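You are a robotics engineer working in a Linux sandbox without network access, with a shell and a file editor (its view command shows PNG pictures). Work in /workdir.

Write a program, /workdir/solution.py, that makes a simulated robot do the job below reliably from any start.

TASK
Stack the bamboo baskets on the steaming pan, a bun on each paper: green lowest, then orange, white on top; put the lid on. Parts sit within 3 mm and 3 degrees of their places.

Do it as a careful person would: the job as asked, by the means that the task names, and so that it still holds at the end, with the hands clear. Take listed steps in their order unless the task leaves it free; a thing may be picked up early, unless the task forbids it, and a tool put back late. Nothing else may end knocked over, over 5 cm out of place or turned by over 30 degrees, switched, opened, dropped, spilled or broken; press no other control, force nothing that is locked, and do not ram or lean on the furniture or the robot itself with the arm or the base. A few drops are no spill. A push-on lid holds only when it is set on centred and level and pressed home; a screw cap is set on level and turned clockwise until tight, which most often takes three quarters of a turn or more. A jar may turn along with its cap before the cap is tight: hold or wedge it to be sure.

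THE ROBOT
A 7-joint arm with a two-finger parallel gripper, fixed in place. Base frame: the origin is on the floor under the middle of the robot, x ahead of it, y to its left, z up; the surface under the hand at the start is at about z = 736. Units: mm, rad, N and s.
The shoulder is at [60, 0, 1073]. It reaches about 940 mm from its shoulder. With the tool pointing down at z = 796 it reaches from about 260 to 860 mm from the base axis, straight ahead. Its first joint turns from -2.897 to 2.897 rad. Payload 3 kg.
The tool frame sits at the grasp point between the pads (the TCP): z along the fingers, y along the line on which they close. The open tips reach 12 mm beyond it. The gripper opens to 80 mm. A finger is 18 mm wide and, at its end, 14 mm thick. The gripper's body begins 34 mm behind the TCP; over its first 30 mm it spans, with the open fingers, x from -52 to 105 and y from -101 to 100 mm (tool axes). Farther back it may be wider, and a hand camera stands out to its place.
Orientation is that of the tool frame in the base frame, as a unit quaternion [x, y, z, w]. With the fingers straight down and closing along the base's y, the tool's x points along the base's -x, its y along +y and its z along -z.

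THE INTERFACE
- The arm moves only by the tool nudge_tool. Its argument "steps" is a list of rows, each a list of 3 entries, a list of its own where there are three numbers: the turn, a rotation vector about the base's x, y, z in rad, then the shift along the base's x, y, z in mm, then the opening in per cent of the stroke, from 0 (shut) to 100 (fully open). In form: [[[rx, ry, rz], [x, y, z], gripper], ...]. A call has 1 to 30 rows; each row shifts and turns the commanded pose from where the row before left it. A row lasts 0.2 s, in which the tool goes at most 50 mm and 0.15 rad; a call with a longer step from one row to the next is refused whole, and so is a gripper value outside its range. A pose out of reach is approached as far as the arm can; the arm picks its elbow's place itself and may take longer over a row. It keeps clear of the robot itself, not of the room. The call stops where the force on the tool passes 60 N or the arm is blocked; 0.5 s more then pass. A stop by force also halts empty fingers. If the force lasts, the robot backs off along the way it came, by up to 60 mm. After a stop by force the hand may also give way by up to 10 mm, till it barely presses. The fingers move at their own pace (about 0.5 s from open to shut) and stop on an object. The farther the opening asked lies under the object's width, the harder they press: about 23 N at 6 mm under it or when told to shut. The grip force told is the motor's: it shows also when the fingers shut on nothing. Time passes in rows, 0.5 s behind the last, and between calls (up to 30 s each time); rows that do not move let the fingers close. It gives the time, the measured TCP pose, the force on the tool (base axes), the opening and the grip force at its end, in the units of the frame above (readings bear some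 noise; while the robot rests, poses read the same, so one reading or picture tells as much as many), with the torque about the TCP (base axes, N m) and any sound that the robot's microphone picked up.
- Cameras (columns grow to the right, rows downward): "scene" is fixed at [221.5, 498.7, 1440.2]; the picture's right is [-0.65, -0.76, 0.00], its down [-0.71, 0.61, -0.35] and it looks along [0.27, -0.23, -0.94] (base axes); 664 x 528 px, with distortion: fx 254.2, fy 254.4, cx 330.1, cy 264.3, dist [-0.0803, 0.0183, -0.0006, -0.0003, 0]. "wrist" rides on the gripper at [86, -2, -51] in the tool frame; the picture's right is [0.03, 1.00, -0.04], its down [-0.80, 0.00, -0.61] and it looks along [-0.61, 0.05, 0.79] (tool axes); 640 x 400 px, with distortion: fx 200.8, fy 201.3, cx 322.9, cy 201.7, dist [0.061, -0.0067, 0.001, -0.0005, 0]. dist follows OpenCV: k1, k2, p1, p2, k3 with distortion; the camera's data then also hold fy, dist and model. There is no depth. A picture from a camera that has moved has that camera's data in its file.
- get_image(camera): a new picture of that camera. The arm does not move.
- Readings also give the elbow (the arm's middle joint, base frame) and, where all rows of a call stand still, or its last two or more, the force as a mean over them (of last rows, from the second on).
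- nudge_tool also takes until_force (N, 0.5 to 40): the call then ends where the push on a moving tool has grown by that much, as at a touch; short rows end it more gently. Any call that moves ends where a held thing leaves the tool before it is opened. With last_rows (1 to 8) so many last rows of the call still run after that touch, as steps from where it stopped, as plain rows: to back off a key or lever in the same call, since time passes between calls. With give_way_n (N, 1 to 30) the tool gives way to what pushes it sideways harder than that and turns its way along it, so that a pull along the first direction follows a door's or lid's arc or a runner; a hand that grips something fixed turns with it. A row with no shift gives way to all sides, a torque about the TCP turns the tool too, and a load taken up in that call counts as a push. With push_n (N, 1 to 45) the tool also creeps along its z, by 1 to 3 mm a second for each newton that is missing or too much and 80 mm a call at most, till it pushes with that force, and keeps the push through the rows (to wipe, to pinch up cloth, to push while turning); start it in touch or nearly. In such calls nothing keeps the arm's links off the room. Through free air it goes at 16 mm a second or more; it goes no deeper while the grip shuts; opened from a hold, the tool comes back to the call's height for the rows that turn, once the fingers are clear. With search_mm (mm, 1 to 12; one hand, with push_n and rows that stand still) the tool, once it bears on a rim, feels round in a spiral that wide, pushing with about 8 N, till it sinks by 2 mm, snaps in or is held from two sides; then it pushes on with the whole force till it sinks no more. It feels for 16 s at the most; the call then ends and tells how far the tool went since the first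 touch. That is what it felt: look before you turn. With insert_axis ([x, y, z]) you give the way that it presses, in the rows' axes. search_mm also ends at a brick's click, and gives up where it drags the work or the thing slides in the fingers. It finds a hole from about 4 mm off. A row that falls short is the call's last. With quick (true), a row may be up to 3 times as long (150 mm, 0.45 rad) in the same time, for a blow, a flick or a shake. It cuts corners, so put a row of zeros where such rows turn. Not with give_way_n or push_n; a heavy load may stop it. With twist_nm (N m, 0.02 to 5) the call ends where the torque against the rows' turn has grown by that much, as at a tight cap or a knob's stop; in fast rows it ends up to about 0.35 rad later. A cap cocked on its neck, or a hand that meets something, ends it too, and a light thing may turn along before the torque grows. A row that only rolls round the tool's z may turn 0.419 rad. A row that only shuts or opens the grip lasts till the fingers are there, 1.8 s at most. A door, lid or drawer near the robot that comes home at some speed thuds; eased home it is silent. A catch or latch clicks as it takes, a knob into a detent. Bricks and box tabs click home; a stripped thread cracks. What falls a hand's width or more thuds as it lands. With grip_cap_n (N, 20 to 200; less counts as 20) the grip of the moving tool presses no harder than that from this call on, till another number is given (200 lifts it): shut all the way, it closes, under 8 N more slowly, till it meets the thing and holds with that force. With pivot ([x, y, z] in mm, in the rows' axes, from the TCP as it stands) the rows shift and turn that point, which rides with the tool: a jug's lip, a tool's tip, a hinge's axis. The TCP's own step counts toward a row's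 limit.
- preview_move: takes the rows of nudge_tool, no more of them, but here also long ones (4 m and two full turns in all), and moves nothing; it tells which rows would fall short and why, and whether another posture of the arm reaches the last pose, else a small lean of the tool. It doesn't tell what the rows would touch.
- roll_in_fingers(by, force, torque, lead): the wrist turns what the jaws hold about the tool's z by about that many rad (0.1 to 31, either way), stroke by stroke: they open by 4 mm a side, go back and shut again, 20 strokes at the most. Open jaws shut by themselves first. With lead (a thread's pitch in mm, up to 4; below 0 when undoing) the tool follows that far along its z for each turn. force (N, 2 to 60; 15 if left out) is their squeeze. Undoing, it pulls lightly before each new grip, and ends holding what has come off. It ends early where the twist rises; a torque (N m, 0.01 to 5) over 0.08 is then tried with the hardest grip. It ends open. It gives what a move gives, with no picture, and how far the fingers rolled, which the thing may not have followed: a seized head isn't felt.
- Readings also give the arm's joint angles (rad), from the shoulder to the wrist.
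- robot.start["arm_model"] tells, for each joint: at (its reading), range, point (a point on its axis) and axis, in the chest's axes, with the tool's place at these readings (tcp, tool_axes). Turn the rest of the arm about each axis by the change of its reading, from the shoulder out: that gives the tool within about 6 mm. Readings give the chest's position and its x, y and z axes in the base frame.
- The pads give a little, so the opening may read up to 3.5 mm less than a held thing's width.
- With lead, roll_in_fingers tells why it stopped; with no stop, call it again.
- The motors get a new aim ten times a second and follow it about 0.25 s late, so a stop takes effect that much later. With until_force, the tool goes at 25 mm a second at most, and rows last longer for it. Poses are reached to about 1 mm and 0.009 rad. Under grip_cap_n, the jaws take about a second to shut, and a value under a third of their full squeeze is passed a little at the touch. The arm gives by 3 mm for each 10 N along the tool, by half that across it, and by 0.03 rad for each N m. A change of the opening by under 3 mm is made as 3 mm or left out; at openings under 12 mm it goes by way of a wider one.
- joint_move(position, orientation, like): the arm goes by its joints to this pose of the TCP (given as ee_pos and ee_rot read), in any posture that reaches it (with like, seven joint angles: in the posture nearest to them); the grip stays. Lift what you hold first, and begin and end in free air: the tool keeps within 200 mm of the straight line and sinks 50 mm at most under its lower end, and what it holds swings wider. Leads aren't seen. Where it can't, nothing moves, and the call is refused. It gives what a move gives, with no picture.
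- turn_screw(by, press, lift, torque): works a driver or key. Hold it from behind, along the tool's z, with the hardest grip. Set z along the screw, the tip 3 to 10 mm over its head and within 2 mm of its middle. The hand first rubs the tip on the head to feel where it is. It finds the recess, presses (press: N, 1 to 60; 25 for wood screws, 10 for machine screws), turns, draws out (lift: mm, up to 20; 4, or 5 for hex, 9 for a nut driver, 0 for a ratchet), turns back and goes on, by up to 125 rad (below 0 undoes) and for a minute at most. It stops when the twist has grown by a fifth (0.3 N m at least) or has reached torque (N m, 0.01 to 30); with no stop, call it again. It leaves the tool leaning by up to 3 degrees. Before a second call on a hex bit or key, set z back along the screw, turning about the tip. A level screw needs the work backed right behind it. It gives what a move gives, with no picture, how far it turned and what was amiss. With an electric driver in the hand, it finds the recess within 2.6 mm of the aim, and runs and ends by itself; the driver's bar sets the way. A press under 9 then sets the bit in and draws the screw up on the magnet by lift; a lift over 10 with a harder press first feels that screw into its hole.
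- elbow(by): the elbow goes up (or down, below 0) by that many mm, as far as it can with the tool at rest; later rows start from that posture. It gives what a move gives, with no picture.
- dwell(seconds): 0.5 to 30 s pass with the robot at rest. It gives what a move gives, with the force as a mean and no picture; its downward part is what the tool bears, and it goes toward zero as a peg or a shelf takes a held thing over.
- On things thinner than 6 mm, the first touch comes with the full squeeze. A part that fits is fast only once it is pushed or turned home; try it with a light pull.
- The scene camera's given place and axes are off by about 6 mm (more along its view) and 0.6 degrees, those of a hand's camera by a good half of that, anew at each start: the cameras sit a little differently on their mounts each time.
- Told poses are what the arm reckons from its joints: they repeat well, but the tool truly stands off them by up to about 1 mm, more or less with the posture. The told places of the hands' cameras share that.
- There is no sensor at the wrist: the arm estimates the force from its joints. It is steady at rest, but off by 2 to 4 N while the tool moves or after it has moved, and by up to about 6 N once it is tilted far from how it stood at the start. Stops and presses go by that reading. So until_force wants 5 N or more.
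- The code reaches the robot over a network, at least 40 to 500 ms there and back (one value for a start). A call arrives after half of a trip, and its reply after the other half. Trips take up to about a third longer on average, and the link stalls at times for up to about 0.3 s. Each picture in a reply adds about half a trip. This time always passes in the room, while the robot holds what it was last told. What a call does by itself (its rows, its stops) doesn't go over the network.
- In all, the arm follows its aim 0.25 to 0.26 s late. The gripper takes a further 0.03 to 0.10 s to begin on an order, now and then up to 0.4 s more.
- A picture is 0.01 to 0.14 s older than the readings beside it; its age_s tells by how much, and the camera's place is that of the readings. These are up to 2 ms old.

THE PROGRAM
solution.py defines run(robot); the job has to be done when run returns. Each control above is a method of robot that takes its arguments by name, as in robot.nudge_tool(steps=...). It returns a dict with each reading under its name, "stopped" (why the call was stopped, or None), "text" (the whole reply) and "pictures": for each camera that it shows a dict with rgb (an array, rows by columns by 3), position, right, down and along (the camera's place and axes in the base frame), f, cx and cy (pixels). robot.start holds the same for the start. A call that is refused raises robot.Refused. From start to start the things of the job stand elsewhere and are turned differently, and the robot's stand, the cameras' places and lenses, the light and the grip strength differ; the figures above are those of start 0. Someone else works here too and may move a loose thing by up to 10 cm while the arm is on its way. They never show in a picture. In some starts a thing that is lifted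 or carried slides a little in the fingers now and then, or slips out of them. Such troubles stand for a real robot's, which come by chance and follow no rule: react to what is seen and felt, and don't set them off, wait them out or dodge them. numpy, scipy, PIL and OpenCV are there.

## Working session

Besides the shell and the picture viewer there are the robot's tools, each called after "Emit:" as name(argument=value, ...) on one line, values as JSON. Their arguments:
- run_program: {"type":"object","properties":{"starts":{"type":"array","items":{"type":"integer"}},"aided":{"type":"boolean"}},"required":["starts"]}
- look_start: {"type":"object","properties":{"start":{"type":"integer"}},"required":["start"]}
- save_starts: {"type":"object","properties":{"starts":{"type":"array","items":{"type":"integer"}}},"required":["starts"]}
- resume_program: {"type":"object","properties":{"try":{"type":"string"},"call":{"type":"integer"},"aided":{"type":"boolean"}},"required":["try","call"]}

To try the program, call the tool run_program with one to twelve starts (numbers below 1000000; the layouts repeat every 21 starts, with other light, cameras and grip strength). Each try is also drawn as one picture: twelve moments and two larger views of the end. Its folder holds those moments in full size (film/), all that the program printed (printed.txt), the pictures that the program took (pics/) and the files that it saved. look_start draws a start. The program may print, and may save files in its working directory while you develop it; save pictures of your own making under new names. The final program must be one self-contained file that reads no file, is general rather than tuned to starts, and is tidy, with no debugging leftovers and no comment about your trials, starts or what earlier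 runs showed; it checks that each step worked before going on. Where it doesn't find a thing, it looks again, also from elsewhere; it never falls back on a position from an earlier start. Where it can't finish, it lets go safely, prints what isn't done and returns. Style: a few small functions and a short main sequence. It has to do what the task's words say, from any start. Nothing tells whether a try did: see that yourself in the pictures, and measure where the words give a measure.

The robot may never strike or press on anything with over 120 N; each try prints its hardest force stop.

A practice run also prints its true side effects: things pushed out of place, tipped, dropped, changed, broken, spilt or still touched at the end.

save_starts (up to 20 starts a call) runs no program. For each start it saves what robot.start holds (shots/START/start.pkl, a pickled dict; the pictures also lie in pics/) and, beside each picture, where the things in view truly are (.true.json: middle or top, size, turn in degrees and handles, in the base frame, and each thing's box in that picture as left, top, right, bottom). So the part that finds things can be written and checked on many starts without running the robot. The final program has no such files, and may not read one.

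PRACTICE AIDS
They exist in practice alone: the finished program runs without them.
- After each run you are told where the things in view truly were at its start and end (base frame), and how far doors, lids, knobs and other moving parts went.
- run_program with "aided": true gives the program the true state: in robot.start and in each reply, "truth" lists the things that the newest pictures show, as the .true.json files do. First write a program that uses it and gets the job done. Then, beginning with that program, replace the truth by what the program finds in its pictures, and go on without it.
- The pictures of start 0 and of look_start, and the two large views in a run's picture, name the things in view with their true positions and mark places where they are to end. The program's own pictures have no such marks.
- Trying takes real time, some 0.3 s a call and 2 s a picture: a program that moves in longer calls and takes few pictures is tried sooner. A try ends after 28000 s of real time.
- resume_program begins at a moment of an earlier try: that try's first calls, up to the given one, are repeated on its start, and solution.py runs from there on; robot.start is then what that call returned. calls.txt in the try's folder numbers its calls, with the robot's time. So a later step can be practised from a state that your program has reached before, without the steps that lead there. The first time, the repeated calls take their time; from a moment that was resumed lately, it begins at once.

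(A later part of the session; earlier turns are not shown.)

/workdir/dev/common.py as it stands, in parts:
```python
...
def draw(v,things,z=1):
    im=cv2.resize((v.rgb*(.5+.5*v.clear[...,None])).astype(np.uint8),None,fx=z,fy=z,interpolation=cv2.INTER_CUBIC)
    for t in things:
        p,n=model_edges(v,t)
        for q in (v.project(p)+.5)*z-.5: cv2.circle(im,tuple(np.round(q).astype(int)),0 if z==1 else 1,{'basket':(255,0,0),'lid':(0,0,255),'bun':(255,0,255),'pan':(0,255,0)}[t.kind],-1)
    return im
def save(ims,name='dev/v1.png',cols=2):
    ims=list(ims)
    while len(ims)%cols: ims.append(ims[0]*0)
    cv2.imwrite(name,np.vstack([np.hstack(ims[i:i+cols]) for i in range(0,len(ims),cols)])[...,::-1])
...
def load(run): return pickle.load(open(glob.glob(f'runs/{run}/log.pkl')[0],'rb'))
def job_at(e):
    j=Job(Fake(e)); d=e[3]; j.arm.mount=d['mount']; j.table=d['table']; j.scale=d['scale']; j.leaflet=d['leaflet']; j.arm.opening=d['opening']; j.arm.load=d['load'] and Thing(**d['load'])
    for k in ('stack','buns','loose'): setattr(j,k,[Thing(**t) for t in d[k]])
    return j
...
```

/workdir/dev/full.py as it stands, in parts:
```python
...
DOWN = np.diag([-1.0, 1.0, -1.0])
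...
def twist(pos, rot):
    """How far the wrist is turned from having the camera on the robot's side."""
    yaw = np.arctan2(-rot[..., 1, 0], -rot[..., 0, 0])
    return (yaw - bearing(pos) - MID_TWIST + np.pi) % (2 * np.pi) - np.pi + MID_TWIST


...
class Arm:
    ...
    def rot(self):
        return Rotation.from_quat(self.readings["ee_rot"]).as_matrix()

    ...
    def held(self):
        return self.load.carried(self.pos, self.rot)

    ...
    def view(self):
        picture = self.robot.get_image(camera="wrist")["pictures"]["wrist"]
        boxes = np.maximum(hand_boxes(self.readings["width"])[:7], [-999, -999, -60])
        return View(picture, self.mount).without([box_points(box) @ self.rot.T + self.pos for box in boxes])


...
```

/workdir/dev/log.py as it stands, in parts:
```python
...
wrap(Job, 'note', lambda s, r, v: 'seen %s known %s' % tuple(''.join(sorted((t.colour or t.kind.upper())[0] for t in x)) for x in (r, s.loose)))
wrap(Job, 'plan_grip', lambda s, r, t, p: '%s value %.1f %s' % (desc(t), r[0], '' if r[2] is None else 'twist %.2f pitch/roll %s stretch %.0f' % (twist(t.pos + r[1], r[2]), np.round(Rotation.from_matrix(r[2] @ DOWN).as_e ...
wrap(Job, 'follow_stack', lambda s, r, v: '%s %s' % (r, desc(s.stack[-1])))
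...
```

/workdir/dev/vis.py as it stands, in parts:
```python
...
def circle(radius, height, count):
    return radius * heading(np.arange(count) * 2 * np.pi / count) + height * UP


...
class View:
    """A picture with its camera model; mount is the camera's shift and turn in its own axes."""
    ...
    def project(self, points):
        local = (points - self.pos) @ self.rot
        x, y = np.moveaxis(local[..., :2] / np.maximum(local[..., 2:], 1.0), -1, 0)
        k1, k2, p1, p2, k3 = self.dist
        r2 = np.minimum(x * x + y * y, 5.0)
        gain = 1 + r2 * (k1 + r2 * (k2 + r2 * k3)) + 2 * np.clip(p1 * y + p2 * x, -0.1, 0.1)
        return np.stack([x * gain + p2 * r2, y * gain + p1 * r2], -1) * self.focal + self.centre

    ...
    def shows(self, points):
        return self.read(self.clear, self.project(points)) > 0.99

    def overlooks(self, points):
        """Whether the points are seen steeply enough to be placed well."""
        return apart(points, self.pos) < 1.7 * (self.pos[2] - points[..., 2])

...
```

```bash
cd /workdir && cat > dev/show.py <<'E'
from common import *
ims=[]; C={}
for a in sys.argv[1:]:
    run,I=a.split(':'); L=C.setdefault(run,None) or load(run); C[run]=L
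    for i in map(int,I.split(',')):
        j=job_at(L[i]); v=j.arm.view(); ims.append(cv2.putText(draw(v,j.stack[-1:]+j.buns+[t for t in j.loose if v.overlooks(t.pos)]+([j.arm.held()] if j.arm.load else [])),f'{run} {i}',(5,15),0,.5,(255,255,0)))
        print(i,L[i][0],'twist %.2f'%twist(j.arm.pos,j.arm.rot),Rotation.from_matrix(j.arm.rot@DOWN).as_euler('ZYX')[1:])
save(ims)
E
python3 dev/show.py 008_start17:31 008_start6:36,45 008_start0:49,94,95; grep -E "^(plan_grip|on_top)" runs/008_start0/trace.txt | tail -4; grep -E "^(plan_grip)" runs/008_start17/trace.txt | sed 's/.*value/value/' | head -7; grep -B4 "#98 " runs/008_start6/trace.txt | grep plan;  grep "pick/grip" runs/008_start6/trace.txt | sed 's/.* w / /' | tr -d '\n'
```

```text
31 try_filling twist 0.85 [ 0.3 -0. ]
36 try_stacking/pick twist 3.13 [ 0.6  -0.01]
45 try_filling twist 0.92 [ 0.2 -0. ]
49 try_filling/pick twist 1.50 [ 0.1  -0.15]
94 try_stacking/pick twist 0.87 [0. 0.]
95 try_stacking/on_top/look twist 1.21 [ 0.36 -0.  ]
on_top (0.1s) lid [525.7 388.1 920.4] sup 1.00 tilt 2.4 err [-1.1  1.  -0.7] ttilt 0 off [-0.5 -0.1 -1.3]
plan_grip (0.1s) lid [525.7 388.1 920.4] sup 1.00 tilt 2.4 err [-1.1  1.  -0.7] ttilt 0 value 11.9 twist 1.92 pitch/roll [0.0, 0.0] stretch 528
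on_top (0.1s) lid [525.7 388.1 920.6] sup 1.00 tilt 2.2 err [-1.2  0.7 -0.5] ttilt 0 off [-0.5 -0.2 -1.1]
plan_grip (0.1s) lid [525.7 388.1 920.6] sup 1.00 tilt 2.2 err [-1.2  0.7 -0.5] ttilt 0 value 11.9 twist -0.17 pitch/roll [0.0, 0.0] stretch 528
value 11.7 twist 0.92 pitch/roll [0.0, 0.0] stretch 479
value 2.6 twist 3.26 pitch/roll [0.3, 0.0] stretch 565
value 2.3 twist 0.66 pitch/roll [0.3, 0.0] stretch 689
value 2.9 twist 1.30 pitch/roll [0.3, 0.0] stretch 692
value 2.6 twist 1.88 pitch/roll [0.3, 0.0] stretch 626
value 2.5 twist 2.09 pitch/roll [0.3, -0.0] stretch 673
value 2.8 twist 1.74 pitch/roll [0.3, 0.0] stretch 691
plan_grip (0.1s) basket [417.7 784.7 734.8] sup 0.99 tilt 0.0 err [-1.3 -0.3  0.9] ttilt 0 value 8.7 twist 3.13 pitch/roll [0.6, 0.0] stretch 692
 8.8 62.9   36.4 63.1   36.0 62.7   36.8 63.3   9.1 63.5   37.1 63.4   37.1 62.6   36.4 63.1   9.4 63.1   36.8 62.8   36.4 63.2   37.1 63.2   36.8 62.8   36.4 63.4   24.8 63.0  
```

View /workdir/dev/v1.png

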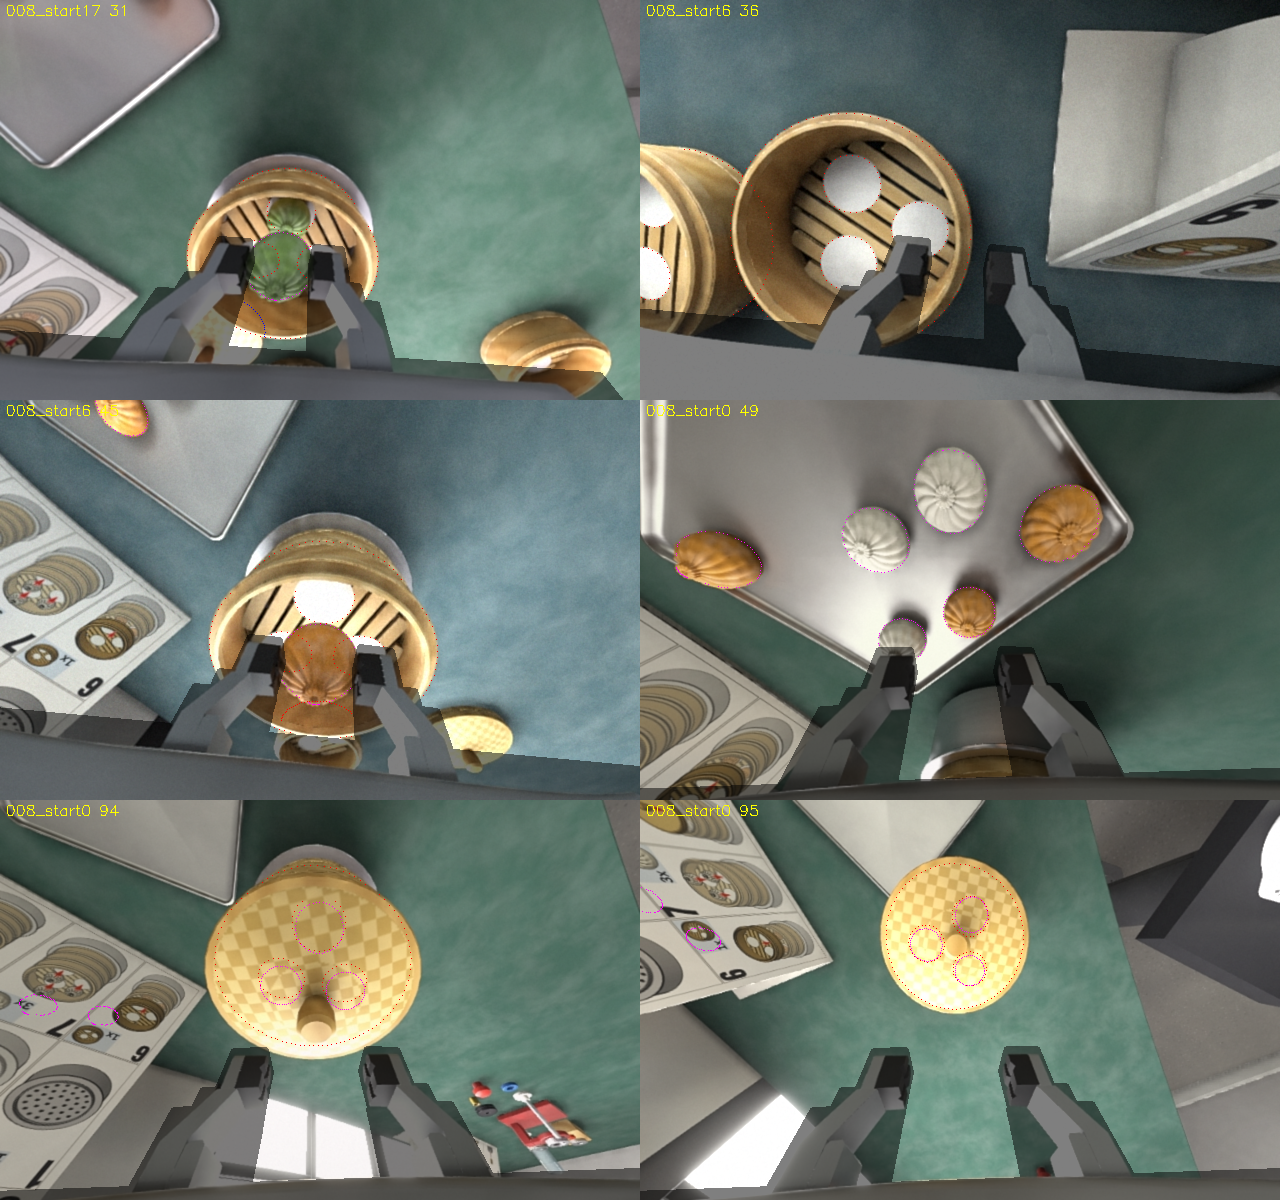

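```bash
cd /workdir && for s in 0 6 17; do echo "== $s"; grep -A1 -E "PIC.*(inspect|on_top)" runs/008_start$s/trace.txt | grep -E "^(follow|on_top)" | sed -E 's/.*(pan|basket|lid) \[ ?([^]]*)\].*sup.*/\2/' | awk '{printf "%s,%s@%d ",$1,$2,$3}' | cut -c1-520; echo; done; grep -E "^ *101" runs/008_start6/calls.txt | cut -c1-100; python3 - <<'E'
import sys; sys.path.insert(0,'dev')
from common import *
L=load('008_start6'); print(L[36][2]['joint angles'], L[36][2]['text'][:300]); s=pickle.load(open('shots/6/start.pkl','rb')); m=s['arm_model']; print(m if not isinstance(m,dict) else {k:(v if k!='joints' else [(j['range'],j['at'],j['point'],j['axis']) for j in v]) for k,v in m.items()})
ims=[]
for e in (L[3],load('008_start0')[94]):
    j=job_at(e); v=View(e[1]['pictures']['wrist'],j.arm.mount); im=draw(v,[],3); g=e[2]['width']/2
    for z in (12,4,-4,-10,-16,-22,-28,-34):
        for t in (0,14,18,22,26):
            for sg in (1,-1):
                q=(v.project(j.arm.pos+j.arm.rot@[9.5,sg*(g+t),z])+.5)*3-.5; cv2.circle(im,tuple(np.round(q).astype(int)),2,(255,0,0) if t in(0,14) else (255,255,0),-1)
    ims.append(im[680:1200,360:1560])
save(ims,cols=1)
E
```

```text
== 0
523.7,387.8@735 523.8,387.9@792 523.5,387.9@792 524.9,387.8@792 524.9,388.1@792 524.9,388.@792 524.9,388.@792 524.8,387.9@792 524.7,388.@792 525.2,388.1@792 525.,387.4@835 524.9,387.5@835 525.,387.4@835 525.,387.5@835 524.7,387.4@835 524.8,387.8@835 524.7,387.6@835 526.4,387.2@878 526.1,386.8@878 525.8,387.7@878 525.6,387.9@878 526.,387.9@878 525.9,387.7@878 526.1,388.@878 526.,388.@878 525.3,388.@920 525.2,388.@920 525.,388.@920 525.5,388.4@920 525.7,388.1@920 525.7,388.1@920 

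== 6
374.8,548.3@734 374.,549.8@795 374.1,550.@795 374.3,549.6@795 373.8,549.9@795 373.9,550.2@795 373.8,549.7@795 374.,551.7@795 374.,553.@841 373.9,552.8@841 374.,552.8@841 374.,552.8@841 374.,552.8@841 373.9,552.9@841 373.9,552.8@841 372.8,553.2@887 372.7,553.2@887 372.8,553.3@887 373.2,553.4@887 373.1,553.2@887 373.2,553.2@887 373.,553.3@887 372.8,553.3@887 372.7,552.9@887 371.3,552.6@932 

== 17
533.7,-348.7@731 534.6,-348.5@786 534.5,-348.3@786 534.3,-348.5@786 534.6,-348.4@786 534.5,-348.3@786 534.6,-348.3@786 534.5,-348.5@786 534.5,-348.3@786 534.6,-348.4@786 535.9,-347.1@828 535.8,-346.9@827 535.8,-346.8@827 535.8,-346.8@827 535.9,-346.9@827 535.7,-347.1@827 535.9,-347.@827 536.7,-347.3@869 536.6,-347.2@869 536.7,-347.2@869 536.6,-347.1@869 536.6,-346.9@869 536.5,-347.1@869 536.4,-347.3@869 536.7,-347.1@869 536.8,-347.1@869 536.9,-347.2@869 536.8,-346.9@869 536.7,-346.9@869 536.7,-347.@869 536.8,-347.1

101 190.9 s nudge_tool
[0.7, 1.255, 0.562, 1.056, -0.963, 0.421, -2.656] t: 187.7
ee_pos: [480.1, 748.0, 823.9]
ee_rot: [0.826, 0.479, 0.255, -0.152]
wrist_force: [0.7, 1.4, 2.0]
wrist_torque: [-0.08, 0.1, 0.09]
width: 29.4
gripper_force: 0.0
joint angles: [0.7, 1.255, 0.562, 1.056, -0.963, 0.421, -2.656]
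elbow: [278.0, 241.0, 1105.1]
joints allow a turn about the tool's
{'at': [1.10357, -0.24033, 0.01606, 2.51642, 0.00541, 0.86533, 1.11474], 'range': [[-2.86234, 2.86234], [-1.72788, 1.72788], [-2.86234, 2.86234], [0.10472, 3.03687], [-2.86234, 2.86234], [-0.57596, 3.12414], [-3.64774, 2.07694]], 'point': [[60.0, 0.0, 0.0], [60.0, 0.0, 0.0], [26.1, -67.1, 306.9], [61.0, 5.0, 326.6], [212.6, 315.8, 140.4], [212.6, 315.8, 140.4], [251.3, 394.9, 33.4]], 'axis': [[0.0, 0.0, 1.0], [-0.8928, 0.4504, 0.0], [-0.1072, -0.2125, 0.9713], [-0.8997, 0.4365, -0.0038], [0.3346, 0.6839, -0.6483], [-0.8982, 0.4396, 0.0003], [-0.0003, 0.0001, -1.0]], 'slides': [False, False, False, False, False, False, False], 'tcp': [251.3, 394.9, -66.6], 'tool_axes': [[-1.0, -0.0009, 0.0003], [-0.0009, 1.0, 0.0001], [-0.0003, 0.0001, -1.0]]}
```

View /workdir/dev/v1.png

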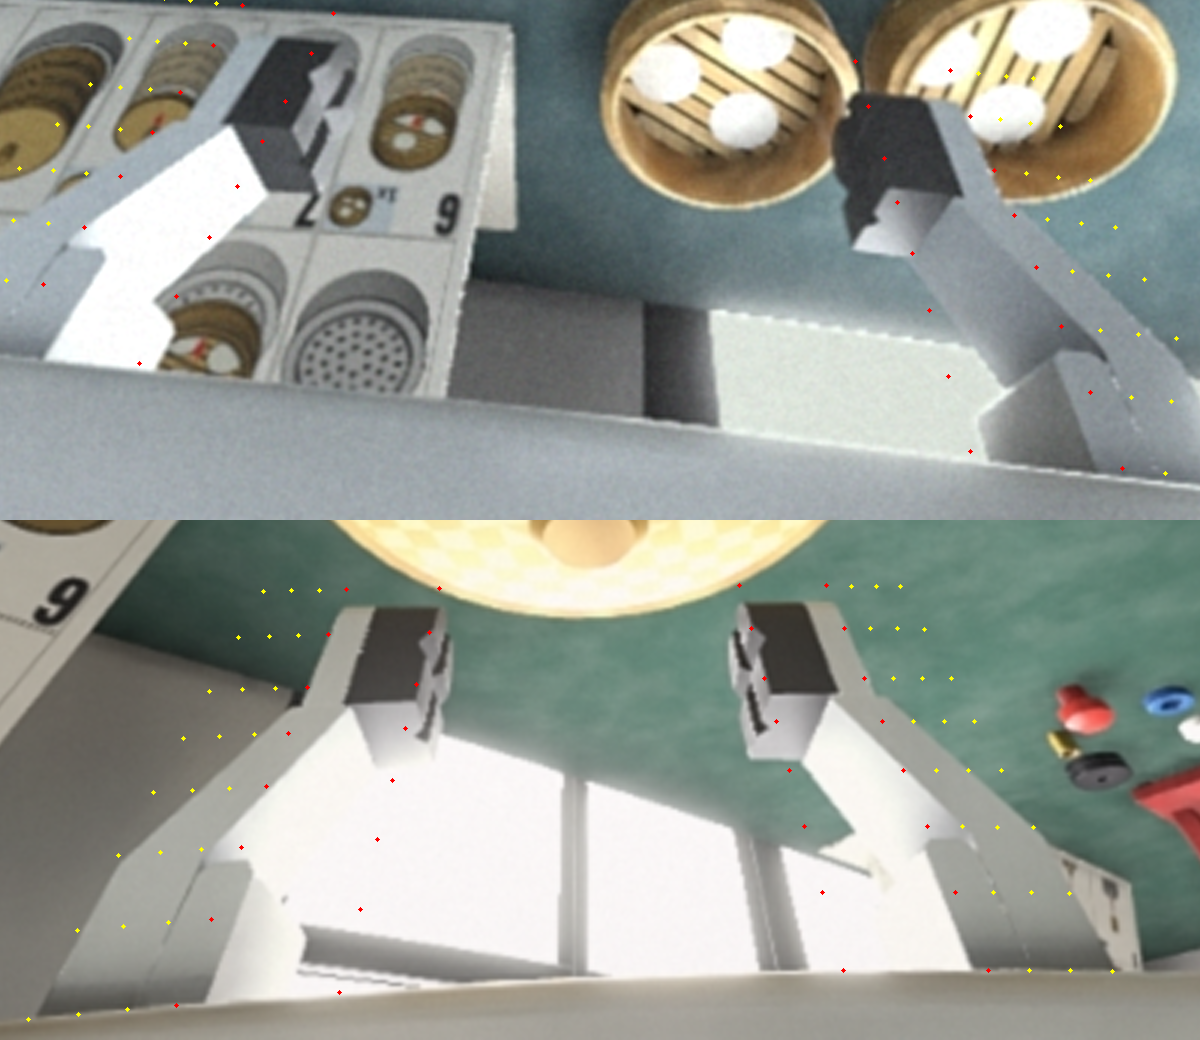

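```bash
cd /workdir && cat > dev/t9.py <<'E'
from common import *
C=[]
for n in range(40):
    s=pickle.load(open(f'shots/{n}/start.pkl','rb')); m=s['arm_model']; v=View(s['pictures']['scene'],np.zeros(6))
    W=np.array(m['point'][5])+s['chest position']; a=np.array(m['axis'][5]); f=-np.array(m['axis'][4])
    P=np.array([W+i*a+t*f for i in(-130,130) for t in(-60,150)])
    if v.shows(P).all(): C.append((abs((W-v.pos)@a)/norm(W-v.pos),n,v,W,a,f))
C.sort(key=lambda c:c[0]); print([(round(c[0],2),c[1]) for c in C]); ims=[]
for _,n,v,W,a,f in (C[:4]+C[-2:]):
    im=draw(v,[])
    for i in (-100,-50,0,50,100,130):
        for t in (0,100,200): cv2.circle(im,tuple(np.round(v.project(W+i*a+t*f)).astype(int)),3,(255,0,0) if i>0 else (0,0,255) if i<0 else (0,200,0),-1)
    x,y=np.clip(v.project(W+50*f).astype(int),200,[im.shape[1]-200,im.shape[0]-200]); ims.append(im[y-200:y+200,x-200:x+200])
save(ims,cols=3)
E
python3 dev/t9.py
```

```text
[(np.float64(0.61), 26), (np.float64(0.76), 30), (np.float64(0.93), 28)]
```

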